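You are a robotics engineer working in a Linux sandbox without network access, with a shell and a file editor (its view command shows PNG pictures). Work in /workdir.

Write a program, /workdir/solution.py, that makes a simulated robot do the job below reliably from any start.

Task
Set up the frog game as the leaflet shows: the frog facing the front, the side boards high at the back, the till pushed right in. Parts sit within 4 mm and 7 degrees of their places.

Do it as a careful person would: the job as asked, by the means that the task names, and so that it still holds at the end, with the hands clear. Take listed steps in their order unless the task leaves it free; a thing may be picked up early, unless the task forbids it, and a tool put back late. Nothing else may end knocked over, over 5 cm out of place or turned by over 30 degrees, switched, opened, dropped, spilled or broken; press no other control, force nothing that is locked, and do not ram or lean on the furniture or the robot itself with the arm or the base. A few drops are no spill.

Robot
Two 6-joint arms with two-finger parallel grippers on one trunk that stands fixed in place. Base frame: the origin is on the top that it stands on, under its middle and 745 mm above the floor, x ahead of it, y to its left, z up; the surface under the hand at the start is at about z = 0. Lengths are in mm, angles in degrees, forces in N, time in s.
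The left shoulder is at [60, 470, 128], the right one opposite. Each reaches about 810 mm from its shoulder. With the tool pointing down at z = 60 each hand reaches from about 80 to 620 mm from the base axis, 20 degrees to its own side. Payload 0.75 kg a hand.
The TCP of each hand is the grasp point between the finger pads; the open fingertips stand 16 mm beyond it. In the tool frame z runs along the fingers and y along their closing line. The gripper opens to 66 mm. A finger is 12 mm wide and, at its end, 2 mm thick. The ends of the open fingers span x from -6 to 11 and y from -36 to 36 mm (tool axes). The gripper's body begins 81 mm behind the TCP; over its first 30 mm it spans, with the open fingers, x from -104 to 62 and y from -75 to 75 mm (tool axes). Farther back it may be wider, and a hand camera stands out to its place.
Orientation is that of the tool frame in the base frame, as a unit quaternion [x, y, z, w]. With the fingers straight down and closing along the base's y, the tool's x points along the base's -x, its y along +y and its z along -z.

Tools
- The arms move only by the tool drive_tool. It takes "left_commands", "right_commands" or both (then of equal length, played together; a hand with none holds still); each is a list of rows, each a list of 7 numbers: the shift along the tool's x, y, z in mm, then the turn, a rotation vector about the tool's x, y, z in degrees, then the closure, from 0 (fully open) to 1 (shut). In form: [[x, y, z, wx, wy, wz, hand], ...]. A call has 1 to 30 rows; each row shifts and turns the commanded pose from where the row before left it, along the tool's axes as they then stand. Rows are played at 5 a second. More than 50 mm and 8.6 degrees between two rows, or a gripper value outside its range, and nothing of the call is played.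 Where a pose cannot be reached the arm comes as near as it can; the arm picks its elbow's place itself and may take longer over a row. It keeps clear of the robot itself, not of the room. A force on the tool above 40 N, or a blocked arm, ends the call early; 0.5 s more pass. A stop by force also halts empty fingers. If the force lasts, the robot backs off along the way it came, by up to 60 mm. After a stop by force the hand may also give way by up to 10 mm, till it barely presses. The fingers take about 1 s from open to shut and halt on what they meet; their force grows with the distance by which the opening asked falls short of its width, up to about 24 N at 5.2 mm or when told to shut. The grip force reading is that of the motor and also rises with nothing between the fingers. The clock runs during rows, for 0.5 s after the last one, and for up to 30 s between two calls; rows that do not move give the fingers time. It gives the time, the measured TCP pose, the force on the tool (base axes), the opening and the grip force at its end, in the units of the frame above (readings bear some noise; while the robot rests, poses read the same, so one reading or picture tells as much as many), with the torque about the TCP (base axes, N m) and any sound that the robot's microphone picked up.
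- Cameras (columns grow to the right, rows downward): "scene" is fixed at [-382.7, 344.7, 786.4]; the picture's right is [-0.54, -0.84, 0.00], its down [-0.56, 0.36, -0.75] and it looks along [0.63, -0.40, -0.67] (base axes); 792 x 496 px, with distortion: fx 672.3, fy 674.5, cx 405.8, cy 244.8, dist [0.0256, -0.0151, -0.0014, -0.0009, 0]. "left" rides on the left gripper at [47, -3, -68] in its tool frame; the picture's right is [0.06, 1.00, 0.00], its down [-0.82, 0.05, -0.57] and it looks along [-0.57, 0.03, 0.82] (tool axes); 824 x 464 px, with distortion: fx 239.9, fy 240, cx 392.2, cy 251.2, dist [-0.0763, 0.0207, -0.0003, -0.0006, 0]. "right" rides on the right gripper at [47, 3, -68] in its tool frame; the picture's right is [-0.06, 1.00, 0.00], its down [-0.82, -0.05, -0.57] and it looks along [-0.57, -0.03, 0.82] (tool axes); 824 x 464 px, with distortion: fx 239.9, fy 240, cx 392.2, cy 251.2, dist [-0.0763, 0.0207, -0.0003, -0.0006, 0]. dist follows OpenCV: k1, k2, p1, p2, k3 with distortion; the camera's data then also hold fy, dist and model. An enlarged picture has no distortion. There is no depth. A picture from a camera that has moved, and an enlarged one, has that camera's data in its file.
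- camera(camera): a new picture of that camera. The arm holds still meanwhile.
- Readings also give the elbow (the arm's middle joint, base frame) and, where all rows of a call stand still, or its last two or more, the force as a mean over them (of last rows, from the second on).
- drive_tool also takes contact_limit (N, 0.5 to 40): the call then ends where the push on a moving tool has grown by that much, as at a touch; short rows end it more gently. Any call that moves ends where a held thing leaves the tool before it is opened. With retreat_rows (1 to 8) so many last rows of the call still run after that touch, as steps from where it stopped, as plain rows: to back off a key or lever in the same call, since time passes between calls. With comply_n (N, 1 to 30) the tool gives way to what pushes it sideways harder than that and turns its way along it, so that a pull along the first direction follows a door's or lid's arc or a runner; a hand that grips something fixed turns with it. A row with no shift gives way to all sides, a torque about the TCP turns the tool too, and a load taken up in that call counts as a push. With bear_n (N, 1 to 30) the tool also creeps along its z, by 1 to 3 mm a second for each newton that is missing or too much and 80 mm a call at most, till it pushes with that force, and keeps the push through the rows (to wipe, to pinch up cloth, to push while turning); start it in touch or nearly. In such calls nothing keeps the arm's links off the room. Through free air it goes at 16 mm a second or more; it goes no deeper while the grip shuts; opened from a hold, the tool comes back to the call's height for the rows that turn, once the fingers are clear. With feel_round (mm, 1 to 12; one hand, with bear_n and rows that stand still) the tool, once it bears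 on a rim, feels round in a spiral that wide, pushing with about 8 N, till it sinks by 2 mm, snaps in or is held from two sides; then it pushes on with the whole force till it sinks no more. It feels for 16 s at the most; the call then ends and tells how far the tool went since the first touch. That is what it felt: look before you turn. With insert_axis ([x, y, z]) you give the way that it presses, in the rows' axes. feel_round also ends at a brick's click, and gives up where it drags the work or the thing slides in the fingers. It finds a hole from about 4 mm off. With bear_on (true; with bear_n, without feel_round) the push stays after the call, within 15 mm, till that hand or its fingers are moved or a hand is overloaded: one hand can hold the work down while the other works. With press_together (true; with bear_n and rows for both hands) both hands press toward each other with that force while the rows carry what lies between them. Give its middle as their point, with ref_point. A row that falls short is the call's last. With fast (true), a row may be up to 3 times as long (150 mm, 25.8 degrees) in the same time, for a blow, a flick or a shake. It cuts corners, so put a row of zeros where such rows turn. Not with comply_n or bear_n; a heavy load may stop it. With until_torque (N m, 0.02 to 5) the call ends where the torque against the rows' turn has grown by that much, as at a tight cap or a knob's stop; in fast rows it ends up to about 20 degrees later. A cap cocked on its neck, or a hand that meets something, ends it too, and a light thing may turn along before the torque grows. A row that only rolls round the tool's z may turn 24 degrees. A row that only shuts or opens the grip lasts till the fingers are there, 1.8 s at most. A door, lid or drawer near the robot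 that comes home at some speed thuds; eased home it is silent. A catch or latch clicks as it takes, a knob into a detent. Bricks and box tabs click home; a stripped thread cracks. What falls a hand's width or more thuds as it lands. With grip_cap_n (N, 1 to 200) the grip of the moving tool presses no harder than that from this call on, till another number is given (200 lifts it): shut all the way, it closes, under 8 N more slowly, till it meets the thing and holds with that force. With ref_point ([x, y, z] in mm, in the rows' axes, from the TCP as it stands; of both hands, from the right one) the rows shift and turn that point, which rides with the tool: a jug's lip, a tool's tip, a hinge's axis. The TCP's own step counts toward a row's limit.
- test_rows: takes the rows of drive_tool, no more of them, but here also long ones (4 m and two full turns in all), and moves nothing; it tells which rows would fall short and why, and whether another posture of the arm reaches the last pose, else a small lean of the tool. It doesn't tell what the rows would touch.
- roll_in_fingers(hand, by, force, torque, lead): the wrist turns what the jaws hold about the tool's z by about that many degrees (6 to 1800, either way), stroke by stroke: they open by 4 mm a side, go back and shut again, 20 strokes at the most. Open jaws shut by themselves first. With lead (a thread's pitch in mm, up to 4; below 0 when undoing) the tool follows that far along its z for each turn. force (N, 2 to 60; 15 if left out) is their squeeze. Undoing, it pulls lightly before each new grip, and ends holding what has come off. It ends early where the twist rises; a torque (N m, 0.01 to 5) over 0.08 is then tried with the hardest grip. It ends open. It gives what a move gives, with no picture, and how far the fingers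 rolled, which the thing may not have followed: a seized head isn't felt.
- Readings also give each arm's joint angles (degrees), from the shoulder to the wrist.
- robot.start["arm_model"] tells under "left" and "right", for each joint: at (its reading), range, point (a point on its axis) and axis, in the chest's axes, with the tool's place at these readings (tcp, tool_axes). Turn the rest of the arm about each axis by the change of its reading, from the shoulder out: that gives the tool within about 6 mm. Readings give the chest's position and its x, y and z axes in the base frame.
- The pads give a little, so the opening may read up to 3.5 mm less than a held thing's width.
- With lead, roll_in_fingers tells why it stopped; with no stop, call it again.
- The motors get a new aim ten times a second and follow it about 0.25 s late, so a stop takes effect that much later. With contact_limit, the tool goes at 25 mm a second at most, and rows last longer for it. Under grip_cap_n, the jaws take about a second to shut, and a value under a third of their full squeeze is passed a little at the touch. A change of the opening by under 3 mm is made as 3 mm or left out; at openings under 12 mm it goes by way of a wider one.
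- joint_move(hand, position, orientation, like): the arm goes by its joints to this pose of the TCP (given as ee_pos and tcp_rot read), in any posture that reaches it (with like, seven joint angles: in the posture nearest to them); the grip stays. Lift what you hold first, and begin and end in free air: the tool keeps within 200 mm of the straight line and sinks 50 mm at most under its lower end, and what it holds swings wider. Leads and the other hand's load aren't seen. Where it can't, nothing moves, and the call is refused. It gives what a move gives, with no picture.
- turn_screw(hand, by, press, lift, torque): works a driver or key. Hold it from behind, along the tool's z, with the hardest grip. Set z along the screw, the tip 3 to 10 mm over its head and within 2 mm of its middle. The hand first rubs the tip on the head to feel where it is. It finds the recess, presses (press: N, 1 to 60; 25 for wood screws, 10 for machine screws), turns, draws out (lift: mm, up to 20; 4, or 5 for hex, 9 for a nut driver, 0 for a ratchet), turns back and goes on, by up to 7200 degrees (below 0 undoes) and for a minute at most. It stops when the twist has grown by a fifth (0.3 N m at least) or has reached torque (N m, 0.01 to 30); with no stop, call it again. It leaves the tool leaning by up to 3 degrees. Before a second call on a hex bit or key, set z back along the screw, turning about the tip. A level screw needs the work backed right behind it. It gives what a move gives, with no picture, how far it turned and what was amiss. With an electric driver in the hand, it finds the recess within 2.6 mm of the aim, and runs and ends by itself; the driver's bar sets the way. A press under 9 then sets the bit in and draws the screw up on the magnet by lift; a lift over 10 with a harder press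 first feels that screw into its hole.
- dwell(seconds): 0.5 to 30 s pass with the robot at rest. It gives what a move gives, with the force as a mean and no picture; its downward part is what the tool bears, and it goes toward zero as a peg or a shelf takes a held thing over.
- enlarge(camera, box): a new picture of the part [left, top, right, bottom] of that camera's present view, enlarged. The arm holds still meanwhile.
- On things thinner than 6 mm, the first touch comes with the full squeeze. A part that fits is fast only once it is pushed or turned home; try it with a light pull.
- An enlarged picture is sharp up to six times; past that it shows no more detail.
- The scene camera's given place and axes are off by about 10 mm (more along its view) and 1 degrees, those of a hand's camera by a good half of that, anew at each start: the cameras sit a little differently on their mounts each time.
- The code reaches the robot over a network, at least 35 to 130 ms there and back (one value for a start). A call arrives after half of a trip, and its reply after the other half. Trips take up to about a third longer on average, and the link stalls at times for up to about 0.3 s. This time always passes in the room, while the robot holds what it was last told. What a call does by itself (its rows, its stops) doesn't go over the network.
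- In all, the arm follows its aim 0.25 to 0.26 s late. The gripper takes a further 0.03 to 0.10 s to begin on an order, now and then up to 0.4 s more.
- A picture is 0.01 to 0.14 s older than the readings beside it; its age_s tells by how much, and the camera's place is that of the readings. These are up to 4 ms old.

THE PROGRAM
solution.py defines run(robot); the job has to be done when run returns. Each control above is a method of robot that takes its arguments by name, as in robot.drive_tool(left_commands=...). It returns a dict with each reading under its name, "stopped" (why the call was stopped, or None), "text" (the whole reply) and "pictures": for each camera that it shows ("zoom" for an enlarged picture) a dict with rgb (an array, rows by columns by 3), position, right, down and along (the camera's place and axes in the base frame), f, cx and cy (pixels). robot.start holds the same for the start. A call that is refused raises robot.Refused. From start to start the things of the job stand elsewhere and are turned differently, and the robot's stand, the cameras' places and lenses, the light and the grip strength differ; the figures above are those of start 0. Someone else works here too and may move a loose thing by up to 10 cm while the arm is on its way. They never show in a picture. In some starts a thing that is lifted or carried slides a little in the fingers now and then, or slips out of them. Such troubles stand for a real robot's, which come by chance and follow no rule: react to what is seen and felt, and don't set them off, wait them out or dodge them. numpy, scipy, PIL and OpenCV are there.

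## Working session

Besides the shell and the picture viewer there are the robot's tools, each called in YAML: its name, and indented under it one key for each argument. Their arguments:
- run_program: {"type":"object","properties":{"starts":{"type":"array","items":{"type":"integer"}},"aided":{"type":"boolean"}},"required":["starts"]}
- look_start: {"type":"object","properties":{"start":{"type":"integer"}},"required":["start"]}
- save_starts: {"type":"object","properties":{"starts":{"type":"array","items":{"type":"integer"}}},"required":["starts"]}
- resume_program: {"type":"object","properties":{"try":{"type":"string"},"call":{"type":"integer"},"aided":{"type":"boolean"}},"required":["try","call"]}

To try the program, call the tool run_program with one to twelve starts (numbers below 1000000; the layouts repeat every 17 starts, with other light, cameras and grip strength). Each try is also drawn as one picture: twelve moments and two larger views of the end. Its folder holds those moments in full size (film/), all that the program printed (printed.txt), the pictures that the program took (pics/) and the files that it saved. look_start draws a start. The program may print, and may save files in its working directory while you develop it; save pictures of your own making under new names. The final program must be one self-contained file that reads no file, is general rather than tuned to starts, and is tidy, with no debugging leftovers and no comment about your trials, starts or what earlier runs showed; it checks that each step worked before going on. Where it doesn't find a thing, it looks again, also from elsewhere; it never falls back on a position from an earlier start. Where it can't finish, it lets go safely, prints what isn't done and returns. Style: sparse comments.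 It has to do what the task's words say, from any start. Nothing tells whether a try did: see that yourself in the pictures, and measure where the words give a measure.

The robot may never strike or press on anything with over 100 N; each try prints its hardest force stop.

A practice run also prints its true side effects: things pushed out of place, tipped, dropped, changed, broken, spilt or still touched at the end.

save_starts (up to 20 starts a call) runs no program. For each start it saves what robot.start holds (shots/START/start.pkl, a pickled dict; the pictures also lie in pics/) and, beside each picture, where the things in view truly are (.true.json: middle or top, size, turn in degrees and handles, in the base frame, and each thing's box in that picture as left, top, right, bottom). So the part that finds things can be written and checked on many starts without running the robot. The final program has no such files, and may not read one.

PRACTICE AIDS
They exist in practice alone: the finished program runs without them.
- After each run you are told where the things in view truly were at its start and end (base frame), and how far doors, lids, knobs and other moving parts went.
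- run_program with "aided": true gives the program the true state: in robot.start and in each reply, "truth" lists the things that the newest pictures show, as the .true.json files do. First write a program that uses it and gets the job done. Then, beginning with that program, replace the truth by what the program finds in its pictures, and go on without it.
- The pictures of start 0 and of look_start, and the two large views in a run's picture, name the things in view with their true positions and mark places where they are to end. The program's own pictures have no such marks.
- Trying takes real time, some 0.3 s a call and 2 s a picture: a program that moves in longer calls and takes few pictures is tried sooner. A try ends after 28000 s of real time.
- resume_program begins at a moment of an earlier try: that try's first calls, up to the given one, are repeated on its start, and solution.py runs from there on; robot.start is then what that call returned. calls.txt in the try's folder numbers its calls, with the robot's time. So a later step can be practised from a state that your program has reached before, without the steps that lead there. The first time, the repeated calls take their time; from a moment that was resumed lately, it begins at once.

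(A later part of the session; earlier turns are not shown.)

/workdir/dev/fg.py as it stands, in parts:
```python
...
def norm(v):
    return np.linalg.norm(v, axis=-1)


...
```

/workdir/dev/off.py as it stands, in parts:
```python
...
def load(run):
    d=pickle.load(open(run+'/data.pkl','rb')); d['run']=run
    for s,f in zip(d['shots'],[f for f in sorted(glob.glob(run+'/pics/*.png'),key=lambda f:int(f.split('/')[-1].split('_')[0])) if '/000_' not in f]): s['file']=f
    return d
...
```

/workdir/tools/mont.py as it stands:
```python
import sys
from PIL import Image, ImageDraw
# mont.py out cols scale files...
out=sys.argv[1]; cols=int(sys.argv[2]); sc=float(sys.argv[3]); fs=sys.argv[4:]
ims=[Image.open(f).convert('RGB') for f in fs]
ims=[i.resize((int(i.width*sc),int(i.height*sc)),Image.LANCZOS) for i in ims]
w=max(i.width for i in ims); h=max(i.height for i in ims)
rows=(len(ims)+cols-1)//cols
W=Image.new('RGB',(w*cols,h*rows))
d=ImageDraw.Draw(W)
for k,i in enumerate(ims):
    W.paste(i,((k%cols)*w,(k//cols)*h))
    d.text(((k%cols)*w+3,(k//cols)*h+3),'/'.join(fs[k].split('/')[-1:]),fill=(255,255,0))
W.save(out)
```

```bash
cd /workdir; cat src/i_game.py; cat dev/rec.py dev/off.py dev/vz.py build.sh
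```

```text
# ---------------------------------------------------------------- the job

POST, PIVOT = np.array([131.1, -84.5, TOP + 22]), np.array([-54.0, 35.0])


class Game(Table):
    def plan(self, arm, part, T, choice, things=(), placing=True):
        """The grasp that leaves most room, both with the part at T and on its way into its seat."""
        things, options = list(things), []
        for grasp in choice:
            hand, take = arm.body(grasp.opening), T @ grasp.T
            cost = grasp.cost + arm.strain([take, shift(z=70) @ take])
            if cost == np.inf:
                continue
            cost += crowding(things, apply(take, hand))
            for seat in part.seats if placing else [None]:
                extra = 0
                if placing:
                    way = [self.cabinet @ seat @ step @ grasp.T for step in part.way]
                    extra = arm.strain([shift(z=30) @ way[0], way[0], way[-1]])
                    if extra == np.inf:
                        continue
                    extra += crowding(self.obstacles(part), np.vstack([apply(G, hand[hand[:, 2] < 0]) for G in (way[0], way[-1])]))
                options.append((cost + extra, grasp, seat))
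        if not options:
            raise Trouble(f"the {arm.hand} arm has no grasp for the {part.name}")
        cost, grasp, seat = min(options, key=lambda o: o[0])
        log("plan", part.name, cost, to_vec(inv(turn(y=180)) @ grasp.T)[3:], grasp.width)
        if placing:
            part.seat = seat
        return grasp

    def close_on(self, arm, part, grasp):
        """Shuts the fingers on the part, which they centre and square."""
        off = to_vec(inv(arm.T) @ part.T @ grasp.T)
        arm.grasp = grasp
        arm.grip(0)
        log("grasp off", off, "width", arm.width)
        if not arm.holds():
            grasp.cost += 10
            raise Trouble(f"the {part.name} was not gripped")
        arm.held, arm.hold = part, to_pose(off * [1, 0, 1, 0, 1, 0]) @ inv(grasp.T)

    def let_go(self, arm):
        part, arm.held = arm.held, None
        part.T = arm.T @ arm.hold
        arm.grip(min(arm.grasp.opening, arm.grasp.width + 12))
        arm.go(shift(z=40) @ arm.fk(arm.aim), 15)
        arm.bias = np.zeros(6)

    def pick(self, arm, part, choice, placing=True):
        self.park(self.other(arm))
        if part.T is None:
            self.find(part)
        for _ in range(4):
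            before = part.T
            grasp = self.plan(arm, part, part.T, choice, self.obstacles(part), placing)
            arm.opening = grasp.opening
            self.travel(arm, shift(z=65) @ part.T @ grasp.T)
            self.refit(arm, part)
            if norm(to_vec(inv(before) @ part.T)) < 8:
                break
        arm.approach(shift(z=35) @ part.T @ grasp.T)
        self.refit(arm, part)
        arm.go(part.T @ grasp.T, 8)
        self.close_on(arm, part, grasp)
        arm.go(shift(z=50) @ arm.fk(arm.aim), 15)

    def set_down(self, arm, things=()):
        """Stands the held part on a free patch of the table."""
        part, things = arm.held, self.obstacles() + list(things)
        now, options = arm.T @ arm.hold, []
        for x in range(180, 440, 25):
            for y in range(-180, -460, -25):
                T = flat(x, -y * arm.side, yaw_of(now)) @ part.rest
                goal = T @ inv(arm.hold)
                cost = crowding(things, apply(goal, arm.body()), 40) + 0.1 * norm(T[:2, 3] - now[:2, 3])
                options.append((cost, goal))
        goal = next((g for _, g in sorted(options, key=lambda o: o[0]) if arm.solve(g) is not None), None)
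        if goal is None:
            raise Trouble(f"there is no room for the {part.name}")
        self.travel(arm, shift(z=45) @ goal)
        arm.go(shift(z=-2) @ goal, 8)
        self.let_go(arm)
        part.T = goal @ arm.hold

    def hand_over(self, giver, taker):
        """Passes a board from hand to hand, clear of the table's things."""
        part, things, options = giver.held, self.obstacles(), []
        for x, y, z, yaw in product((170, 210, 250, 290), (-40, 0, 40), (135, 160, 185, 210), (70, 90, 110)):
            T = flat(x, y, yaw, z)
            tools = (T @ inv(giver.hold), T @ part.grasps[0].T)
            cost = sum(a.strain([G, shift(z=70) @ G]) for G, a in zip(tools, (giver, taker)))
            if cost < np.inf:
                cost += sum(crowding(things, apply(G, a.body()), 35) for G, a in zip(tools, (giver, taker)))
            options.append((cost + 0.1 * z + 0.03 * (abs(y) + abs(yaw - 90)), T, tools))
        cost, T, tools = min(options, key=lambda o: o[0])
        log("meeting", cost, T[:3, 3], yaw_of(T))
        self.watch(taker, part.model, T, T[:3, 1], things + giver.things(giver.solve(tools[0])), T[:3, 3] + (0, 0, 30))
        self.travel(giver, tools[0])
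        self.sight([giver, taker], part)
        giver.go(T @ inv(giver.hold), 15)
        self.sight([giver, taker], part)
        grasp = self.plan(taker, part, part.T, part.grasps, things + giver.things()[:3])
        taker.opening = grasp.opening
        self.travel(taker, shift(z=60) @ part.T @ grasp.T)
        taker.approach(shift(z=35) @ part.T @ grasp.T)
        taker.go(part.T @ grasp.T, 8)
        self.close_on(taker, part, grasp)
        self.let_go(giver)
        self.park(giver)
        self.travel(taker, shift(z=30) @ self.cabinet @ part.seat @ part.way[0] @ inv(taker.hold))

    def off_course(self, part, step):
        """How far the part's keys are from where this step of its way wants them, in the seat's axes."""
        return apply(inv(self.cabinet @ part.seat) @ part.T, part.keys) - apply(step, part.keys)

    def insert(self, arms, part):
        """Lines the held part up and takes it along its way. False where it doesn't get in."""
        arm = arms[0]
        tool = lambda step: self.cabinet @ part.seat @ step @ inv(arm.hold)
        for _ in range(3):
            arm.approach(tool(part.way[0]), apply(arm.hold, part.keys), 1.0)
            self.sight(arms, part)
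            miss = self.off_course(part, part.way[0])
            log("lined up", miss.ravel())
            if norm(miss[:, :2]).max() < 1.3 and np.abs(miss[:, 2]).max() < 3:
                break
        for step in part.way[1:]:
            arm.go(tool(step), 5)
            self.sight(arms, part)
            log("step", self.off_course(part, step).ravel(), arm.force)
            if norm(self.off_course(part, step)).max() > 4.5:
                arm.go(tool(part.way[0]), 8)
                return False
        return True

    def place(self, arm, part):
        arms, T = [arm, self.other(arm)], self.cabinet @ part.seat @ part.way[0]
        tool = T @ inv(arm.hold)
        things = [t for G in (tool, shift(z=30) @ tool, self.cabinet @ part.seat @ part.way[-1] @ inv(arm.hold))
                  for t in arm.things(arm.reach(G))]
        target = apply(T, (part.keys.mean(0) + part.model.skin.mean(0)) / 2)
        self.watch(arms[1], part.model, T, tool[:3, 1], self.obstacles() + things + arm.things(), target)
        self.travel(arm, shift(z=30) @ tool)
        self.sight(arms, part)
        if not any(self.insert(arms, part) for _ in range(4)):
            raise Trouble(f"the {part.name} does not go in")
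        self.let_go(arm)
        if part is self.till:
            self.push_home(arms, part)
        else:
            self.sight(arms, part)
        miss = self.off_course(part, np.eye(4))
        log("released", miss.ravel())
        if norm(miss).max() > 3:
            raise Trouble(f"the {part.name} does not sit in its place")
        part.seated = True

    # ------------------------------------------------------------ the till

    def turned(self, angle):
        """The cabinet as it stands after a pull at its front right post has turned it by the angle."""
        return self.cabinet @ shift(*PIVOT) @ turn(z=angle) @ shift(*-PIVOT)

    def turn_cabinet(self, wanted):
        """Turns the cabinet by its front right post till wanted(), the angle still to go, is used up."""
        arm, choice = self.right, grasps(CABINET, POST, 10, (90, -90), 15, 32, leans=LEANS[:7])
        options = []
        for grasp in choice:
            ends = [T @ grasp.T for T in (self.cabinet, self.turned(wanted()))]
            cost = grasp.cost + arm.strain([shift(z=z) @ G for G in ends for z in (0, 70)])
            options.append((cost + crowding(self.obstacles(), apply(ends[0], HAND), 25), grasp))
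        grasp = arm.grasp = min(options, key=lambda o: o[0])[1]
        arms, arm.opening = [arm, self.left], grasp.opening
        self.travel(arm, shift(z=70) @ self.cabinet @ grasp.T)
        things = [t for a in (0, wanted()) for t in arm.things(arm.reach(self.turned(a) @ grasp.T))] + arm.things()
        self.watch(self.left, CABINET, self.cabinet, np.array([0, 0, 1]), self.obstacles() + things, self.cabinet[:3, 3] + (0, 0, TOP))
        self.sight(arms)
        arm.approach(shift(z=40) @ self.cabinet @ grasp.T)
        arm.go(self.cabinet @ grasp.T, 8)
        arm.grip(0)
        log("post", arm.width, wanted())
        if not arm.holds():
            raise Trouble("the cabinet's post was not gripped")
        lever = POST[:2] - PIVOT
        for _ in range(14):
            angle = np.clip(wanted(), -7, 7)
            if abs(angle) < 1:
                break
            goal, before = self.turned(angle) @ grasp.T, arm.T[:3, 3]
            goal[:3, 3] += arm.fk(arm.aim)[:3, 3] - (self.cabinet @ grasp.T)[:3, 3]
            arm.go(goal, 6)
            dx, dy, _ = (arm.T[:3, 3] - before) @ self.cabinet[:3, :3]
            self.move_cabinet(self.turned(np.degrees((lever[0] * dy - lever[1] * dx) / (lever @ lever))))
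            self.sight(arms, loose=3)
            log("turned", angle, self.cabinet[:2, 3], yaw_of(self.cabinet), arm.force, arm.T[:3, 3] - arm.fk(arm.aim)[:3, 3])
        arm.go(arm.T, 6)
        arm.grip(grasp.opening)
        arm.go(shift(z=70) @ arm.fk(arm.aim), 15)
        self.sight(arms, loose=3)

    def clear_lane(self):
        """The robot's own mast may stand where the till has to start from; then the cabinet is turned away."""
        till, arm = self.till, self.right
        lane = np.vstack([apply(till.seat @ step, TILL.skin) for step in till.way])

        def wanted():
            return next((a for a in range(45) if MAST.distance(apply(self.turned(a), lane)) > 12), 45)

        self.park(self.left)
        if wanted() > 0:
            swept = [(CABINET, self.turned(a)) for a in np.linspace(0, wanted() + 3, 5)]
            if till.T is None:
                self.find(till)
            if room(swept, apply(till.T, TILL.skin)) < 30:
                self.pick(arm, till, till.grasps, placing=False)
                self.set_down(arm, swept)
            self.turn_cabinet(wanted)

    def push_home(self, arms, till):
        """Pushes at the till's front with the shut fingers till it meets the cabinet."""
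        arm = arms[0]
        arm.opening, seat, options = 0, self.cabinet @ till.seat, []
        hand, things = arm.body(0), self.obstacles(till) + arms[1].things()
        for yaw in (0, 90, 180, -90):
            for lean in LEANS[:5]:
                tool = down(26, 0, 20, yaw, lean) @ shift(-3, 0, -16)
                P = apply(tool, hand)
                tool = shift(y=-8 - P[P[:, 2] < 42, 1].max()) @ tool
                ends = [seat @ shift(y=y) @ tool for y in (-45, 0)]
                cost = arm.strain([shift(z=z) @ G for G in ends for z in (0, 60)])
                options.append((cost + crowding(things, np.vstack([apply(G, hand) for G in ends]), 25), tool))
        tool = min(options, key=lambda o: o[0])[1]
        at = lambda y, z=0: self.cabinet @ till.seat @ shift(0, y, z) @ tool
        for beyond in (3, 6, 10):
            out = self.off_course(till, np.eye(4))[:, 1].min() - 12
            self.travel(arm, at(out, 50))
            arm.go(at(out), 10)
            arm.go(at(beyond), 4)
            log("pushed", to_vec(inv(at(0)) @ arm.T), arm.force)
            arm.go(at(-15), 8)
            arm.go(at(-15, 50), 15)
            till.T = self.cabinet @ till.seat
            arm.grip(40)
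            self.sight(arms, till)
            arm.opening = 0
            if self.off_course(till, np.eye(4))[:, 1].min() > -1.5:
                return

    # ------------------------------------------------------------ step by step

    def fit_in(self, part):
        arm = getattr(self, part.hand)
        giver = self.other(arm)
        if not arm.held:
            if part is self.till:
                self.clear_lane()
            if not part.passing:
                self.pick(arm, part, part.grasps)
            else:
                if not giver.held:
                    self.pick(giver, part, part.passing, placing=False)
                self.hand_over(giver, arm)
        self.place(arm, part)

    def recover(self, part):
        arms = (self.right, self.left)
        for arm in arms:
            arm.read(arm.robot.dwell(seconds=1))
            if arm.held and not arm.holds():
                arm.held = None
        if not any(arm.held for arm in arms):
            part.T = None
        for arm in arms:
            if not arm.held:
                arm.grip(max(40, min(arm.width + 12, OPEN)))
            if arm.solve(shift(z=50) @ arm.T) is not None:
                arm.go(shift(z=50) @ arm.T, 15)
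        for arm in arms:
            if not arm.held:
                self.park(arm)
        if part.T is None:
            for arm in arms:
                self.travel(arm, arm.gaze(np.r_[self.cabinet[0, 3], 60 * arm.side, TOP], 300, 120, 10))
                show(self.look(arm), "after")
                self.park(arm)

    def run(self):
        self.cabinet = calibrate([self.right, self.left])
        start = self.cabinet
        self.survey(self.parts[:4] + [self.till])
        self.find_rack()
        for part in self.parts:
            for attempt in range(3):
                log("=====", part.name)
                try:
                    self.fit_in(part)
                    break
                except Trouble as trouble:
                    print(part.name, str(trouble)[:100])
                    log("TROUBLE", trouble)
                    try:
                        self.recover(part)
                    except Trouble as trouble:
                        log("TROUBLE2", trouble)
            for arm in (self.right, self.left):
                if arm.held:
                    self.set_down(arm)
        log("cabinet moved", to_vec(inv(start) @ self.cabinet))
        for arm in (self.right, self.left):
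            self.park(arm)
"""development recorder: patches fg with logging"""
from vz import *
import fg, time
T0=[0]; LOG=[]; SHOTS=[]; MOVES=[]
def log(*a):
    with open('log.txt','a') as f: print(*[np.round(x,2) if isinstance(x,(float,np.floating)) else x for x in a],file=f)
fg.log=log
_look=fg.Arm.look; _play=fg.Arm.play; TAG=['']
def look(self,*a,**k):
    v=_look(self,*a,**k)
    SHOTS.append(dict(tag=TAG[0],hand=self.hand,q=self.q-self.offsets,T=self.T,mount=self.mount.T,width=self.width,truth=self.robot.last.get('truth'),n=self.robot.n))
    v.n=self.robot.n
    return v
def play(self,path):
    try: _play(self,path)
    except fg.Trouble as t:
        log('STOP',self.robot.n,self.hand,t,'|',' '.join(l for l in self.robot.lastdrive['text'].split('\n') if not l.startswith(('left_','right_','chest')))[:300]); raise
    finally:
        MOVES.append((self.hand,self.robot.n,self.aim.copy(),self.q.copy(),self.bias.copy(),self.lead.copy(),self.force))
fg.Arm.look=look; fg.Arm.play=play
class Spy:
    def __init__(s,r): s._r=r; s.start=r.start; s.Refused=r.Refused; s.n=0; s.last=r.start
    def __getattr__(s,k):
        f=getattr(s._r,k)
        def g(**kw):
            s.n+=1; s.last=f(**kw)
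            if k=='drive_tool': s.lastdrive=s.last
            if 't' in s.last: T0[0]=s.last['t']
            return s.last
        return g
def dump(**k): pickle.dump(dict(shots=SHOTS,moves=MOVES,**k),open('data.pkl','wb'))

def show(v,tag):
    os.makedirs('v',exist_ok=True); im=draw(v,1,most=500); cv2.imwrite(f'v/{v.n:03d}_{tag}.jpg',im[...,::-1],[1,88])
    log('   [',v.n,tag,'] t',T0[0])
import os
fg.show=show
def main(robot):
    t0=time.time(); robot=Spy(robot); g=Game(robot)
    try: g.run()
    except Exception:
        import traceback; log(traceback.format_exc()); raise
    finally:
        dump(C=g.cabinet,start={k:v for k,v in robot.start.items() if k!='pictures'},offsets={a.hand:a.offsets for a in (g.left,g.right)},mounts={a.hand:a.mount.T for a in (g.left,g.right)})
        print(round(time.time()-t0),'s real')
from vz import *
import fg
fg.log=lambda *a: None
class Rob: pass
def load(run):
    d=pickle.load(open(run+'/data.pkl','rb')); d['run']=run
    for s,f in zip(d['shots'],[f for f in sorted(glob.glob(run+'/pics/*.png'),key=lambda f:int(f.split('/')[-1].split('_')[0])) if '/000_' not in f]): s['file']=f
    return d
def pic(d,s): return loadpic(s['file'])
def arms(d):
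    r=Rob(); r.start=dict(d['start'],pictures={h:loadpic(f"{d['run']}/pics/000_{h}.png") for h in ('left','right')})
    return {h:Arm(r,h) for h in ('right','left')}
def view(d,s,final=False):
    v=View(pic(d,s),[Frame(s['T'],(0.7,0.15)),Frame(s['mount'])]); v.add(finger_model(s['width']),v.chain[:1],False); v.balance(); return v
RUNS=sorted(glob.glob('/workdir/runs/01[45]_*'))
NAMES={'brass frog':(FROG,0,(0,2.5,0)),'paddle wheel':(WHEEL,90,(0,0,14.5)),'little bridge':(BRIDGE,0,(0,0,0)),'token till':(TILL,0,(0,-28,0)),'arched back board':(BACK,0,(0,0,9)),'sloping side board':(SIDE,0,(0,0,9)),'frog game cabinet':(CABINET,0,(0,0,0))}
def truths(d):
    c=[t for t in d['truth'] if 'cabinet' in t['name']][0]; o=d['C'][:2,3]-c['centre'][:2]; out=[]
    for t in d['truth']:
        if t['name'] in NAMES:
            m,dy,p=NAMES[t['name']]; out.append((t['name'],m,d['C'] if m is CABINET else flat(*(o+t['centre'][:2]),t['yaw']+dy)@shift(*p)))
    return out
import sys,json,pickle,glob; sys.path.insert(0,'/workdir/dev')
from fg import *
import fg
np.set_printoptions(suppress=True,precision=2,linewidth=220)
def loadpic(path):
    p=json.load(open(path[:-4]+'.json')); p['rgb']=cv2.imread(path)[...,::-1].copy(); return p
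def draw(v,scale=2,crop=None,allm=True,gain=1.0,most=1500):
    im=np.clip(v.rgb*gain,0,255).astype(np.uint8)
    x0=y0=0
    if crop is not None:
        x0,y0,x1,y1=[int(a) for a in crop]; x0=max(x0,0); y0=max(y0,0); im=im[y0:y1,x0:x1]
    im=cv2.resize(im,None,fx=scale,fy=scale,interpolation=cv2.INTER_CUBIC)
    for model,chain,fitted in v.things:
        if not (fitted or allm) or len(model.edges)==0: continue
        P,n,c,cr=v.outline(model,chain,most)
        if not len(P): continue
        uv=(v.project(apply(v.relative(chain),P))-[x0,y0]+0.5)*scale-0.5
        for u,k in zip(uv,cr):
            cv2.circle(im,(int(round(u[0]*16)),int(round(u[1]*16))),10,(0,255,255) if k else ((255,0,255) if fitted else (80,160,255)),-1,cv2.LINE_AA,4)
    return im
def around(v,model,chain,m=12):
    uv=v.project(apply(v.relative(chain),model.points)); return np.r_[np.maximum(uv.min(0)-m,0),np.minimum(uv.max(0)+m,v.size)]
def tile(ims,cols,out='/tmp/a.png',labels=None):
    w=max(i.shape[1] for i in ims); h=max(i.shape[0] for i in ims)
    W=np.zeros((h*((len(ims)+cols-1)//cols),w*cols,3),np.uint8)
    for k,i in enumerate(ims):
        W[(k//cols)*h:(k//cols)*h+i.shape[0],(k%cols)*w:(k%cols)*w+i.shape[1]]=i
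        if labels: cv2.putText(W,str(labels[k]),((k%cols)*w+4,(k//cols)*h+14),0,0.45,(255,255,0),1)
    cv2.imwrite(out,W[...,::-1])
def fitcrop(v,model,chain,size=520,**kw):
    b=around(v,model,chain); s=size/max(b[2]-b[0],b[3]-b[1],1)
    return draw(v,s,b,**kw)
#!/bin/bash
cd /workdir; cat src/[a-z]_*.py > dev/fg.py
```

```bash
cd /workdir/runs; for s in 306 324 342 360 378 396 414 432; do echo "## $s"; grep -E "=====|released|TROUBLE|cabinet moved" 022_start$s/log.txt | tr '\n' ' ' | sed 's/===== /\n/g' | cut -c1-200; echo; done
```

```text
## 306

frog released [-0.76  0.17  0.15 -0.76  0.14  0.26] 
paddle wheel released [ 1.66 -1.35 -0.11  1.63  0.13  0.64] 
left bridge released [-0.54 -0.27  0.03 -0.55 -0.91  0.59] 
right bridge released [-0.33  0.75  0.24 -0.33  0.59  0.24] 
back board released [-0.96  0.62  0.21 -0.96  0.86  0.39] 
right side board released [-0.74  0.32  0.51 -0.74  0.39  0.53] 
left side board released [0.04 0.16 1.05 0.04 0.05 0.54] 
till TROUBLE the right arm was stopped: stopped in row 7 (right hand): the force on the tool passed its limit at 53 N (the readings are from after the stop); the commanded pose is now the measured one
till TROUBLE the right arm was stopped: stopped in row 7 (right hand): the force on the tool passed its limit at 54 N (the readings are from after the stop); the commanded pose is now the measured one
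till TROUBLE the right arm was stopped: stopped in row 7 (right hand): the force on the tool passed its limit at 46 N (the readings are from after the stop); the commanded pose is now the measured one

## 324

frog released [-0.11  0.47 -0.19 -0.11  0.38  0.55] 
paddle wheel released [-0.04 -0.28  0.48 -0.04 -0.07  0.67] 
left bridge released [ 0.14 -0.26  0.12  0.14  0.22 -0.17] 
right bridge released [ 0.15 -0.35 -0.33  0.15 -0.13 -0.08] 
back board released [-1.18  0.77  1.21 -1.18  0.37  1.11] 
right side board released [0.21 0.65 0.69 0.21 0.79 0.32] 
left side board released [ 0.31 -0.43  1.06  0.31 -0.56  0.49] 
till released [ 0.    0.07  2.78 -0.02  0.28  0.51] cabinet moved [16.63 22.16 -0.25 -0.09  0.02 11.2 ] 

## 342

frog released [0.24 0.2  0.22 0.24 0.68 0.35] 
paddle wheel released [-0.83  0.58 -0.26 -0.85  0.45 -1.56] 
left bridge released [-0.35 -0.29  0.35 -0.35 -0.15  0.3 ] 
right bridge released [-0.43 -0.32 -0.08 -0.43  0.06 -0.03] 
back board released [ 0.03  0.98  0.73  0.03  0.78 -0.06] 
right side board released [ 1.01 -0.57  0.72  1.01 -0.67 -0.29] 
left side board released [ 1.95 -0.34 -2.93  1.89  0.3   1.4 ] TROUBLE the left side board does not sit in its place 
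left side board TROUBLE the left side board was not found 
left side board TROUBLE the left side board was not found 
till released [0.65 0.   2.21 0.64 0.18 0.73] cabinet moved [12.18 10.83 -1.22 -0.07  0.03  6.22] 

## 360

frog released [ 0.35 -0.13 -0.15  0.35 -0.34  0.02] 
paddle wheel released [ 0.04 -0.22  0.68  0.04  0.18  0.76] 
left bridge released [-0.12 -0.34 -0.44 -0.12 -0.01 -0.07] 
right bridge released [ 0.57 -0.16 -0.2   0.57 -0.87  0.29] 
back board released [-0.04  0.21 -0.52 -0.05 -0.05  0.69] 
right side board released [-1.53 -0.17  1.11 -1.57 -0.45 -2.59] TROUBLE the right side board does not sit in its place 
right side board TROUBLE the left arm has no grasp for the right side board 
right side board TROUBLE the left arm has no grasp for the right side board 
left side board TROUBLE the left arm has no grasp for the left side board 
left side board TROUBLE the left arm has no grasp for the left side board 
left side board TROUBLE the left arm has no grasp for the left side board 
till TROUBLE the till is not where it was 
till TROUBLE the till was not found 
till TROUBLE the till is not where it was cabinet moved [23.97 56.45  0.05  0.05 -0.01 24.67] 

## 378

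frog released [-0.07 -0.08  0.45 -0.07 -0.15  0.82] 
paddle wheel released [ 0.95 -0.62  0.05  0.94 -0.14  0.76] 
left bridge released [-0.3   0.09 -0.25 -0.3  -0.18  0.26] 
right bridge released [0.25 0.14 0.26 0.25 0.34 0.15] 
back board released [-1.03  0.4   0.77 -1.03  0.48 -0.15] 
right side board released [-0.65  0.36  1.64 -0.69  0.08 -2.17] 
left side board released [-0.36 -0.39  1.62 -0.4  -1.36 -2.07] 
till released [-0.1  -0.29  1.19 -0.12 -0.09 -0.74] cabinet moved [22.52 32.94  0.16 -0.09  0.12 16.11] 

## 396

frog released [-0.11  0.14 -0.35 -0.12  0.69 -0.24] 
paddle wheel released [ 0.66  0.1  -1.94  0.63  0.94 -0.54] 
left bridge released [-0.48 -0.07 -0.49 -0.49 -0.14  0.9 ] 
right bridge released [-0.9   0.57  0.37 -0.9   0.51  0.16] 
back board released [ 0.63  0.03 -0.13  0.63  0.13  0.23] 
right side board released [-0.33  0.48  0.63 -0.33  0.32  0.44] 
left side board TROUBLE the left arm was stopped: stopped in row 7 (left hand): the held thing left the tool; the commanded pose is now the measured one 
left side board released [ 0.23 -0.53  2.06  0.19  0.06 -1.64] 
till TROUBLE the till is not where it was 
till TROUBLE the till is not where it was 
till TROUBLE the till is not where it was cabinet moved [14.5  26.28  0.28  0.03  0.01 12.13] 

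## 414

frog released [-0.19  0.72 -0.15 -0.19  0.48 -0.07] 
paddle wheel TROUBLE the right arm was stopped: out of reach 
paddle wheel TROUBLE the right arm was stopped: out of reach 
paddle wheel TROUBLE the right arm was stopped: out of reach 
left bridge TROUBLE the right arm does not reach 
left bridge TROUBLE the right arm does not reach 
left bridge TROUBLE the right arm does not reach 
right bridge released [-0.21  0.2  -0.17 -0.21  0.01 -0.15] 
back board released [-0.82  0.36  0.93 -0.82  0.19 -0.11] 
right side board released [-0.86  0.19  0.64 -0.86 -0.1   0.28] 
left side board released [ 0.94 -0.26  0.26  0.94 -0.3   0.57] 
till released [0.56 0.39 2.18 0.55 0.42 1.05] cabinet moved [24.16 31.11 -1.14 -0.03 -0.09 15.69] 

## 432

frog released [ 0.61  0.06  0.08  0.61 -0.05  0.32] 
paddle wheel released [ 0.1  -1.02 -0.88  0.05  0.14  0.72] 
left bridge released [ 0.96 -0.61 -0.24  0.96 -0.97  0.11] 
right bridge released [0.09 0.03 0.11 0.09 0.57 0.01] 
back board released [-1.82  3.24  4.35 -1.87  2.77 -0.6 ] TROUBLE the back board does not sit in its place 
back board TROUBLE the back board was not found 
back board TROUBLE the back board was not found 
right side board TROUBLE the right side board was not found 
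right side board TROUBLE the right side board was not found 
right side board TROUBLE the right side board was not found 
left side board TROUBLE the left side board was not found 
left side board TROUBLE the left side board was not found 
left side board TROUBLE the left side board was not found 
till released [ 0.07 -0.11  1.37  0.06  0.1  -0.23] cabinet moved [15.22 21.26  0.28 -0.04  0.04 11.41] 
```

```bash
cd /workdir/runs; ls 022_start342 022_start342/film | head -40; awk '/===== left side/{c++} c==1' 022_start342/log.txt | cut -c1-170 | head -60
```

```text
022_start342:
calls.txt
data.pkl
film
film.png
log.txt
pics
printed.txt
solution.py
v

022_start342/film:
00_0s.png
01_36s.png
02_80s.png
03_124s.png
04_172s.png
05_244s.png
06_405s.png
07_559s.png
08_732s.png
09_858s.png
10_1003s.png
11_1126s.png
===== left side board
  route right 25 [array([ 230., -340.,  240.])]
plan left side board 0.93 [0. 0. 0.] 6
  route left 25 [array([284.,  83., 236.]), array([385., 316., 125.])]
refit left side board 0.96 [-2.48 -0.54 -0.08  0.    0.01 -0.29]
   [ 413 refit ] t 671.4
  approach [-2.82 -0.48  0.83]
  approach [-0.95 -0.02  0.25]
refit left side board 0.95 [-0.95 -0.31 -0.03 -0.01  0.02  0.01]
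   [ 417 refit ] t 677.5
grasp off [ 0.32 -0.05  0.4   0.06 -0.02 -0.18] width 4.9
  watch right -93.78 -40 -50
  route right 25 [array([253., -11., 221.])]
  route left 25 [array([248., 170., 194.]), array([198., 115., 185.])]
sight [(0.87, 112), (0.91, 466), (0.91, 46)] cab [-0.94  2.62  0.75 -0.43] slip [-3.48  0.15  1.85 -0.21  0.25 -0.08]
   [ 424 sight ] t 697.1
   [ 426 sight ] t 697.1
  approach [-0.27 -1.66  1.06 -0.32 -1.64  0.38]
  approach [ 0.7   0.23  0.15  0.72  0.15 -0.01]
sight [(0.85, 115), (0.86, 500), (0.96, 47)] cab [ 0.17 -0.13  0.29  0.03] slip [-0.14 -0.03  0.14 -0.06 -0.11 -0.02]
   [ 430 sight ] t 704.6
   [ 432 sight ] t 704.6
lined up [ 1.17  0.32 -0.64  1.19  0.24 -0.4 ]
sight [(0.92, 106), (0.86, 493), (0.91, 46)] cab [-0.07  0.34  0.12  0.01] slip [ 0.03 -0.   -0.34 -0.11  0.26 -0.19]
   [ 435 sight ] t 708.8
   [ 437 sight ] t 708.8
step [ 1.08 -0.35 -0.42  1.06  0.36 -0.73] [-0.2  0.7  2.9]
sight [(0.87, 106), (0.87, 493), (0.89, 46)] cab [ 0.06 -0.05 -0.07  0.07] slip [-0.1   0.01  0.02 -0.02 -0.   -0.05]
   [ 440 sight ] t 712.6
   [ 442 sight ] t 712.6
step [-2.21  0.04 -1.68 -2.2   0.37 -1.58] [-0.9 -1.7  2. ]
sight [(0.88, 107), (0.9, 476), (0.88, 42)] cab [ 0.09  0.18  0.11 -0.06] slip [-0.06 -0.02  0.03 -0.16  0.3   0.15]
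   [ 445 sight ] t 717.4
   [ 447 sight ] t 717.4
step [-0.39  0.04 -0.32 -0.39  0.63 -0.88] [ 1.5 -0.8  2.6]
sight [(0.91, 88), (0.88, 274), (0.91, 44)] cab [-0.46 -0.44  0.39  0.18] slip [ 0.49 -0.14  2.27 -0.53 -0.03 -0.12]
   [ 450 sight ] t 722.4
   [ 452 sight ] t 722.4
step [ 0.87 -0.84 -0.24  0.87 -0.38  0.34] [-0.3  1.2 10.3]
sight [(0.88, 89), (0.85, 332), (0.73, 49)] cab [ 0.31  0.24 -0.65 -0.08] slip [ 1.06  0.58  1.18  0.11 -1.25  0.06]
   [ 456 sight ] t 728.9
   [ 458 sight ] t 728.9
released [ 1.95 -0.34 -2.93  1.89  0.3   1.4 ]
TROUBLE the left side board does not sit in its place
  route right 25 [array([ 230., -340.,  240.])]
  route left 25 [array([230., 340., 240.])]
  route right 25 [array([241., -71., 286.])]
   [ 469 after ] t 754.7
  route right 25 [array([ 230., -340.,  240.])]
  route left 25 [array([241.,  71., 286.])]
   [ 473 after ] t 764.0
  route left 25 [array([230., 340., 240.])]
```

```bash
cd /workdir/runs; python ../tools/mont.py /tmp/a.png 2 1 022_start342/v/450_sight.jpg 022_start342/v/452_sight.jpg 022_start342/v/456_sight.jpg 022_start342/v/458_sight.jpg
```

```text
(no output)
```

View /tmp/a.png

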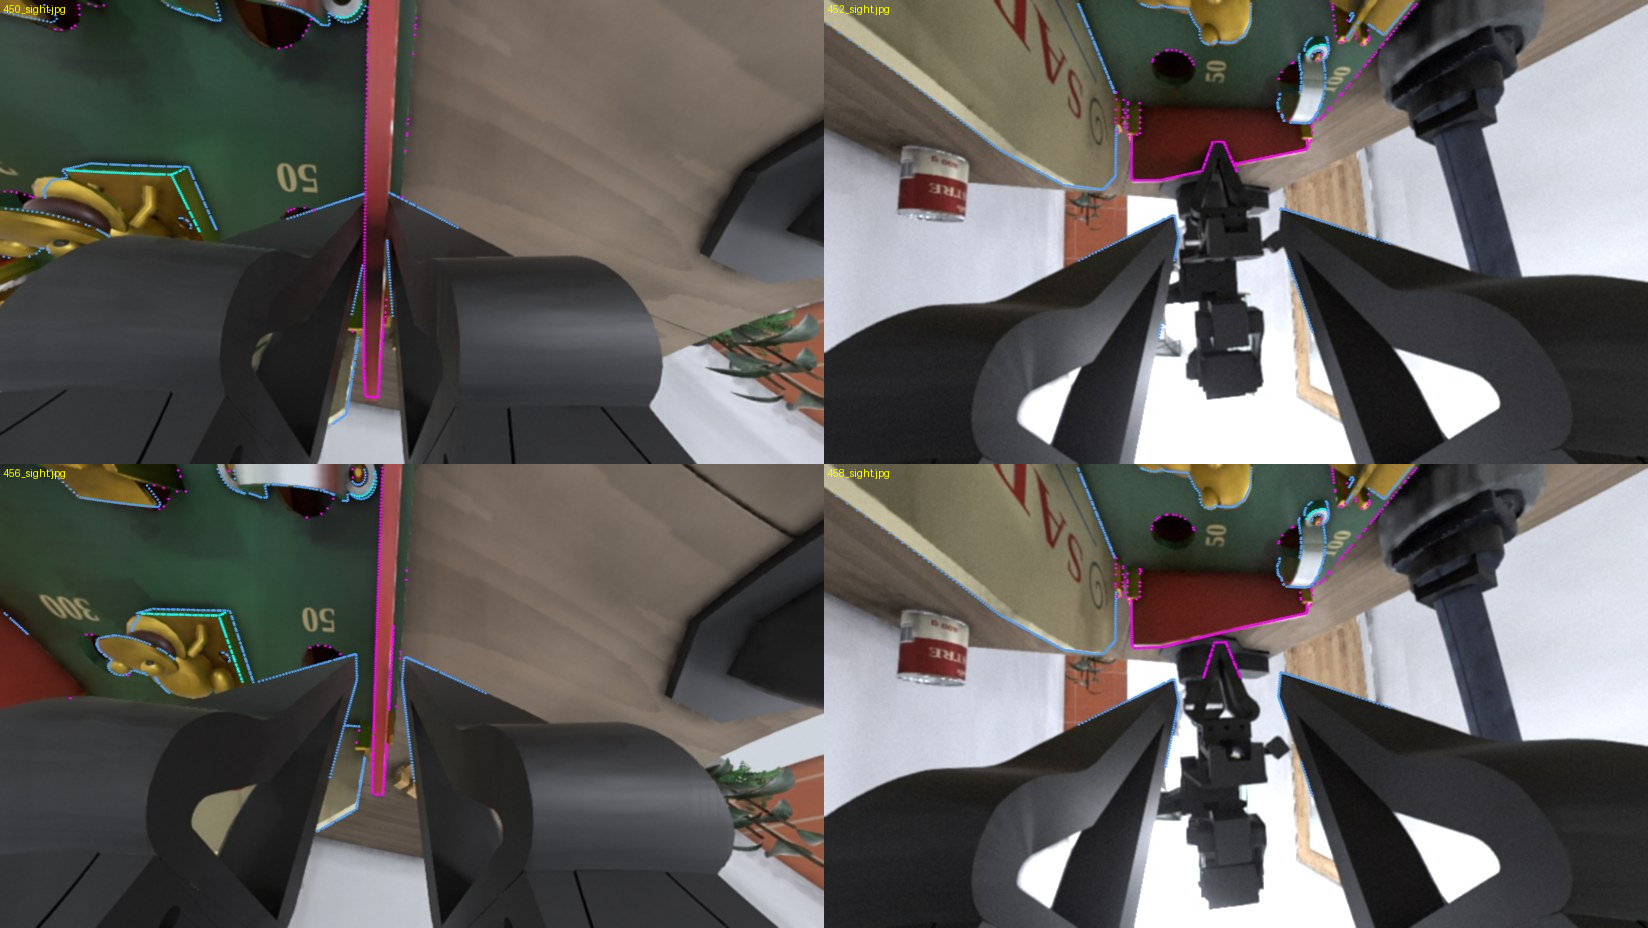

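```bash
cd /workdir/runs; for s in 306 360 396; do echo "## $s"; grep -A1 -E "^  till" 022_start$s/log.txt | grep spot | cut -c1-250;  awk '/===== till/{c++} c>=1' 022_start$s/log.txt | grep -E "plan|refit |grasp|STOP|approach|TROUBLE" | cut -c1-150 | head -24; done
```

```text
## 306
  spot [(1.62, array([  68., -246.])), (1.61, array([  68., -246.])), (1.46, array([ 136., -299.])), (1.44, array([ 136., -299.]))]
  spot [(1.65, array([  68., -246.])), (1.6, array([  68., -246.])), (1.41, array([ 135., -299.])), (1.39, array([ 135., -299.]))]
  spot [(1.74, array([  69., -246.])), (1.65, array([  69., -246.])), (1.52, array([ 136., -299.])), (1.5, array([ 136., -299.]))]
  approach [-1.34  1.5   1.05]
  approach [ 0.72 -0.51  0.05]
plan till 21.83 [-31.3   31.3   85.99] 4
refit till 0.71 [ 0.44 -2.76 -0.08 -0.03  0.02  0.58]
   [ 466 refit ] t 808.4
  approach [-0.96  0.52  0.94]
refit till 0.73 [-0.15 -0.28 -0.14 -0.05  0.04 -0.44]
   [ 469 refit ] t 812.0
STOP 471 right the right arm was stopped: stopped in row 7 (right hand): the force on the tool passed its limit at 53 N (the readings are from after t
TROUBLE the right arm was stopped: stopped in row 7 (right hand): the force on the tool passed its limit at 53 N (the readings are from after the stop
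plan till 21.83 [-31.3   31.3   85.99] 4
refit till 0.75 [ 0.51 -1.88 -0.14 -0.05  0.02  0.86]
   [ 494 refit ] t 872.4
  approach [ 0.04 -0.5   0.24]
refit till 0.72 [-0.8   0.05 -0.27 -0.05  0.03 -0.47]
   [ 497 refit ] t 876.0
STOP 499 right the right arm was stopped: stopped in row 7 (right hand): the force on the tool passed its limit at 54 N (the readings are from after t
TROUBLE the right arm was stopped: stopped in row 7 (right hand): the force on the tool passed its limit at 54 N (the readings are from after the stop
plan till 21.83 [-31.3   31.3   85.99] 4
refit till 0.71 [ 0.14 -3.64 -0.14 -0.04  0.02  0.75]
   [ 522 refit ] t 936.4
  approach [-0.64  0.13  0.09]
refit till 0.68 [-0.37  0.08 -0.23 -0.05  0.03 -0.32]
   [ 525 refit ] t 940.0
## 360
  spot [(1.47, array([  42., -306.])), (1.0, array([  53., -318.])), (1.0, array([  83., -233.])), (0.87, array([  51., -314.]))]
  spot []
  spot []
  spot []
  spot []
  spot [(1.56, array([  41., -305.])), (1.03, array([  82., -233.])), (0.87, array([  41., -307.])), (0.74, array([  49., -315.]))]
  spot [(1.52, array([  41., -306.])), (1.2, array([  90., -292.])), (0.93, array([  50., -318.])), (0.85, array([  51., -315.]))]
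  spot []
  spot [(0.8, array([168., 335.])), (0.76, array([146., 304.])), (0.7, array([163., 283.])), (0.66, array([168., 289.]))]
  spot []
  spot [(1.2, array([200., 278.])), (0.81, array([151., 295.])), (0.73, array([200., 281.])), (0.55, array([198., 269.]))]
  spot [(1.6, array([  43., -306.])), (0.98, array([  84., -233.])), (0.84, array([  84., -304.])), (0.83, array([  44., -307.]))]
  approach [-1.64  0.17 -0.79]
plan till 55.09 [  0. -10.   0.] 12
refit till 0.27 [-0.03 -0.27 -0.   -0.    0.   -0.15]
   [ 565 refit ] t 1011.0
TROUBLE the till is not where it was
TROUBLE the till was not found
  approach [-2.29 -0.42  0.02]
  approach [-0.63 -0.51 -1.1 ]
plan till 57.27 [  0. -10.   0.] 12
refit till 0.26 [ 0.02 -0.74 -0.   -0.    0.   -0.38]
   [ 636 refit ] t 1168.3
TROUBLE the till is not where it was
## 396
  spot [(1.61, array([ 116., -358.])), (1.58, array([ 116., -358.])), (1.57, array([ 116., -358.])), (1.47, array([ 165., -342.]))]
  spot [(1.61, array([ 116., -357.])), (1.6, array([ 116., -357.])), (1.51, array([ 164., -342.])), (1.5, array([ 164., -342.]))]
  spot [(1.64, array([ 117., -357.])), (1.62, array([ 117., -357.])), (1.55, array([ 165., -342.])), (1.55, array([ 165., -342.]))]
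  approach [-0.6   0.2  -1.71]
plan till 196.93 [  7.85   7.85 -89.75] 4
refit till 0.15 [-2.9   2.3  -0.    0.   -0.   -0.16]
   [ 467 refit ] t 819.7
TROUBLE the till is not where it was
plan till 196.93 [  7.85   7.85 -89.75] 4
refit till 0.16 [-2.53  1.75 -0.01 -0.   -0.    0.1 ]
   [ 490 refit ] t 872.6
TROUBLE the till is not where it was
plan till 196.93 [  7.85   7.85 -89.75] 4
refit till 0.14 [-2.81  0.98 -0.    0.   -0.    0.21]
   [ 513 refit ] t 925.5
TROUBLE the till is not where it was
```

```bash
cd /workdir/dev; cat > /tmp/t.py <<'E'
from off import *
for s in (306,324,342,360,378,396,414,432):
    d=load(f'/workdir/runs/022_start{s}')
    last={}
    print('##',s)
    for sh in d['shots']:
        for t in sh['truth'] or []:
            n=t['name']; c=np.array(t['centre'])
            key=n
            if n in('little bridge','sloping side board'): continue
            if key in last and np.linalg.norm(c[:2]-last[key][:2])>4 and c[2]<40 and last[key][2]<40: print(sh['n'],n,last[key],c,t['yaw'])
            last[key]=c
E
python /tmp/t.py 2>&1 | cut -c1-160 | head -70
```

```text
Traceback (most recent call last):
  File "/tmp/t.py", line 1, in <module>
    from off import *
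ModuleNotFoundError: No module named 'off'
```

```bash
cd /workdir/dev; PYTHONPATH=. python /tmp/t.py 2>&1 | grep -v cabinet | cut -c1-160 | head -50; cd ../runs; python ../tools/mont.py /tmp/a.png 2 1 022_start306/v/466* 022_start306/v/469* 022_start360/v/565* 022_start396/v/467*
```

```text
Traceback (most recent call last):
  File "/tmp/t.py", line 1, in <module>
    from off import *
  File "/workdir/dev/off.py", line 1, in <module>
    from vz import *
  File "/workdir/dev/vz.py", line 2, in <module>
    from fg import *
  File "/workdir/dev/fg.py", line 8, in <module>
    import cv2
ModuleNotFoundError: No module named 'cv2'
```

View /tmp/a.png

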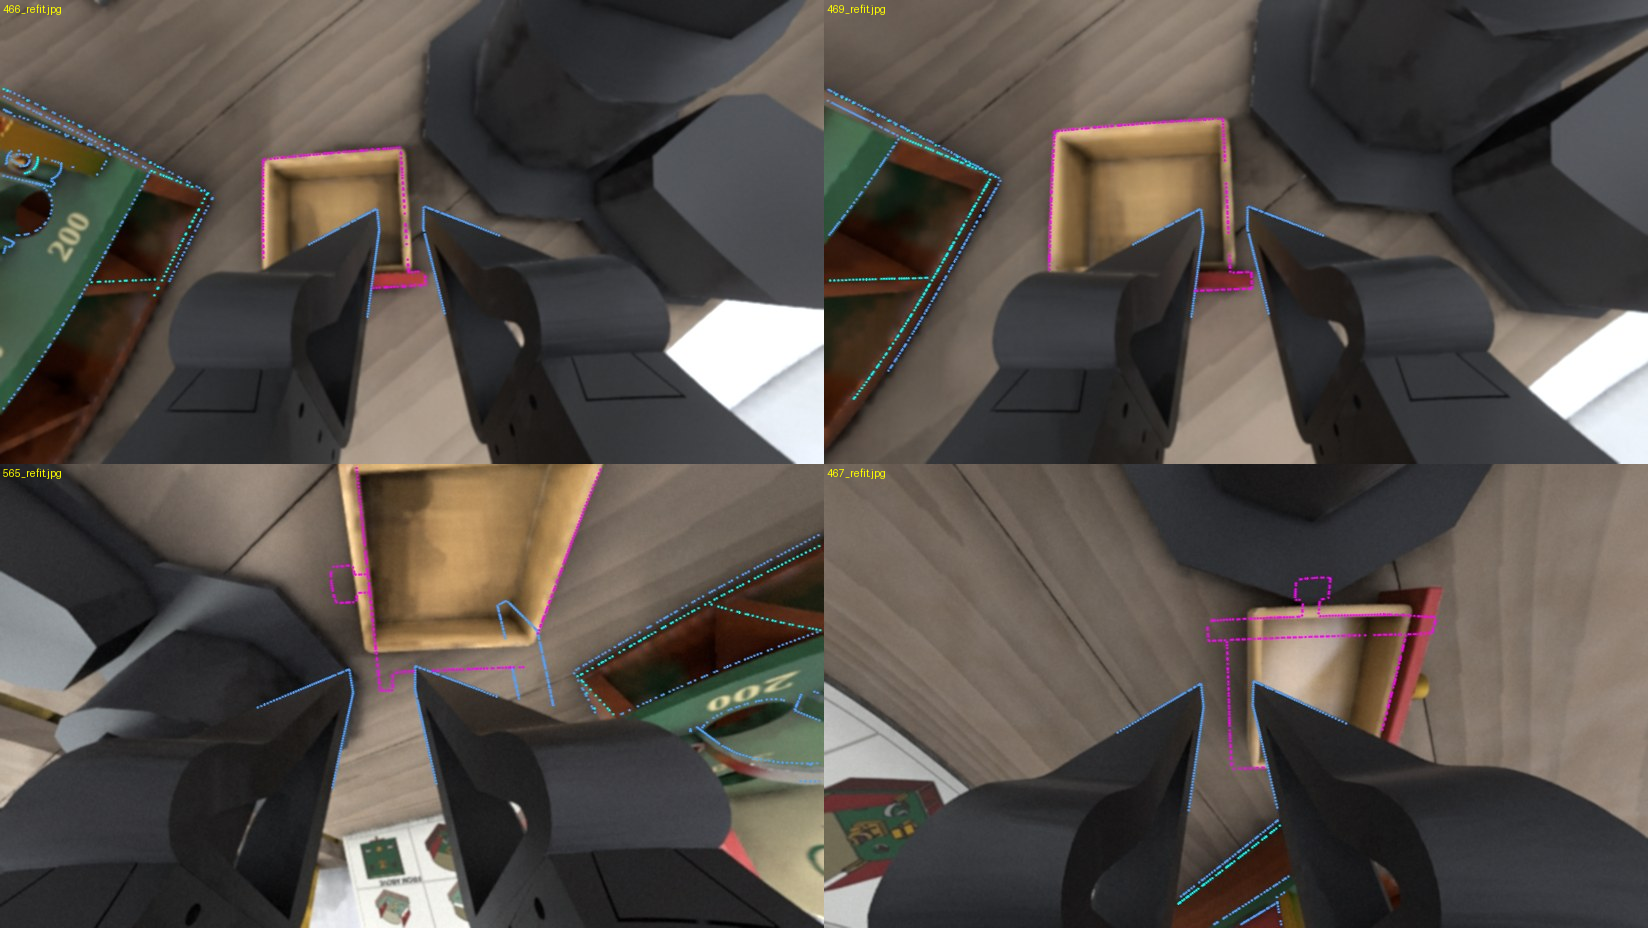

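```bash
cd /workdir/dev; cp /tmp/t.py t.py; python t.py 2>&1 | grep -v cabinet | cut -c1-160 | head -50; cat > t.py <<'E'
from off import *
for s in (306,324,342,360,378,396,414,432):
    d=load(f'/workdir/runs/022_start{s}')
    print(s,[ (t['size'],t['centre'],t['yaw']) for sh in d['shots'] for t in sh['truth'] or [] if 'till' in t['name']][0])
E
python t.py; cd ../runs; python ../tools/mont.py /tmp/a.png 2 1 $(ls 022_start306/v/*survey* | head -1) $(ls 022_start360/v/*survey* | head -2) $(ls 022_start396/v/*survey* | head -1)
```

```text
## 306
## 324
513 token till [101. -78.  33.] [119. -69.  33.] -65.0
518 token till [119. -68.  33.] [156. -51.  32.] -65.0
531 token till [156. -51.  32.] [185. -40.  31.] -65.0
## 342
603 token till [ 88. -91.  34.] [  93. -101.   33.] -62.0
608 token till [  93. -101.   32.] [ 97. -89.  32.] -68.0
615 token till [ 97. -89.  32.] [ 86. -90.  34.] -62.0
625 token till [ 88. -91.  33.] [107. -83.  34.] -63.0
630 token till [107. -82.  34.] [143. -66.  33.] -64.0
642 token till [143. -66.  33.] [170. -53.  31.] -65.0
## 360
## 378
480 token till [ 157. -308.   21.] [ 234. -340.   21.] -105.0
541 token till [  65. -107.   33.] [  85. -102.   33.] -74.0
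546 token till [  85. -102.   33.] [124. -92.  32.] -75.0
558 token till [124. -92.  33.] [153. -85.  31.] -75.0
## 396
## 414
482 token till [ 103. -226.   21.] [ 252. -354.   21.] -82.0
546 token till [100. -70.  36.] [122. -62.  36.] -65.0
551 token till [122. -62.  36.] [158. -46.  32.] -65.0
564 token till [158. -46.  32.] [185. -35.  31.] -66.0
## 432
656 token till [102. -73.  34.] [120. -67.  34.] -72.0
661 token till [120. -67.  34.] [158. -54.  32.] -72.0
673 token till [159. -54.  32.] [186. -46.  31.] -70.0
306 ([116.0, 112.0, 42.0], [80.0, -266.0, 21.0], -128.0)
324 ([116.0, 112.0, 42.0], [192.0, -299.0, 21.0], -82.0)
342 ([116.0, 112.0, 42.0], [157.0, -292.0, 21.0], -77.0)
360 ([116.0, 112.0, 42.0], [46.0, -265.0, 21.0], -118.0)
378 ([116.0, 112.0, 42.0], [157.0, -308.0, 21.0], -106.0)
396 ([116.0, 112.0, 42.0], [109.0, -315.0, 21.0], -116.0)
414 ([116.0, 112.0, 42.0], [103.0, -226.0, 21.0], -83.0)
432 ([116.0, 112.0, 42.0], [121.0, -280.0, 21.0], -105.0)
```

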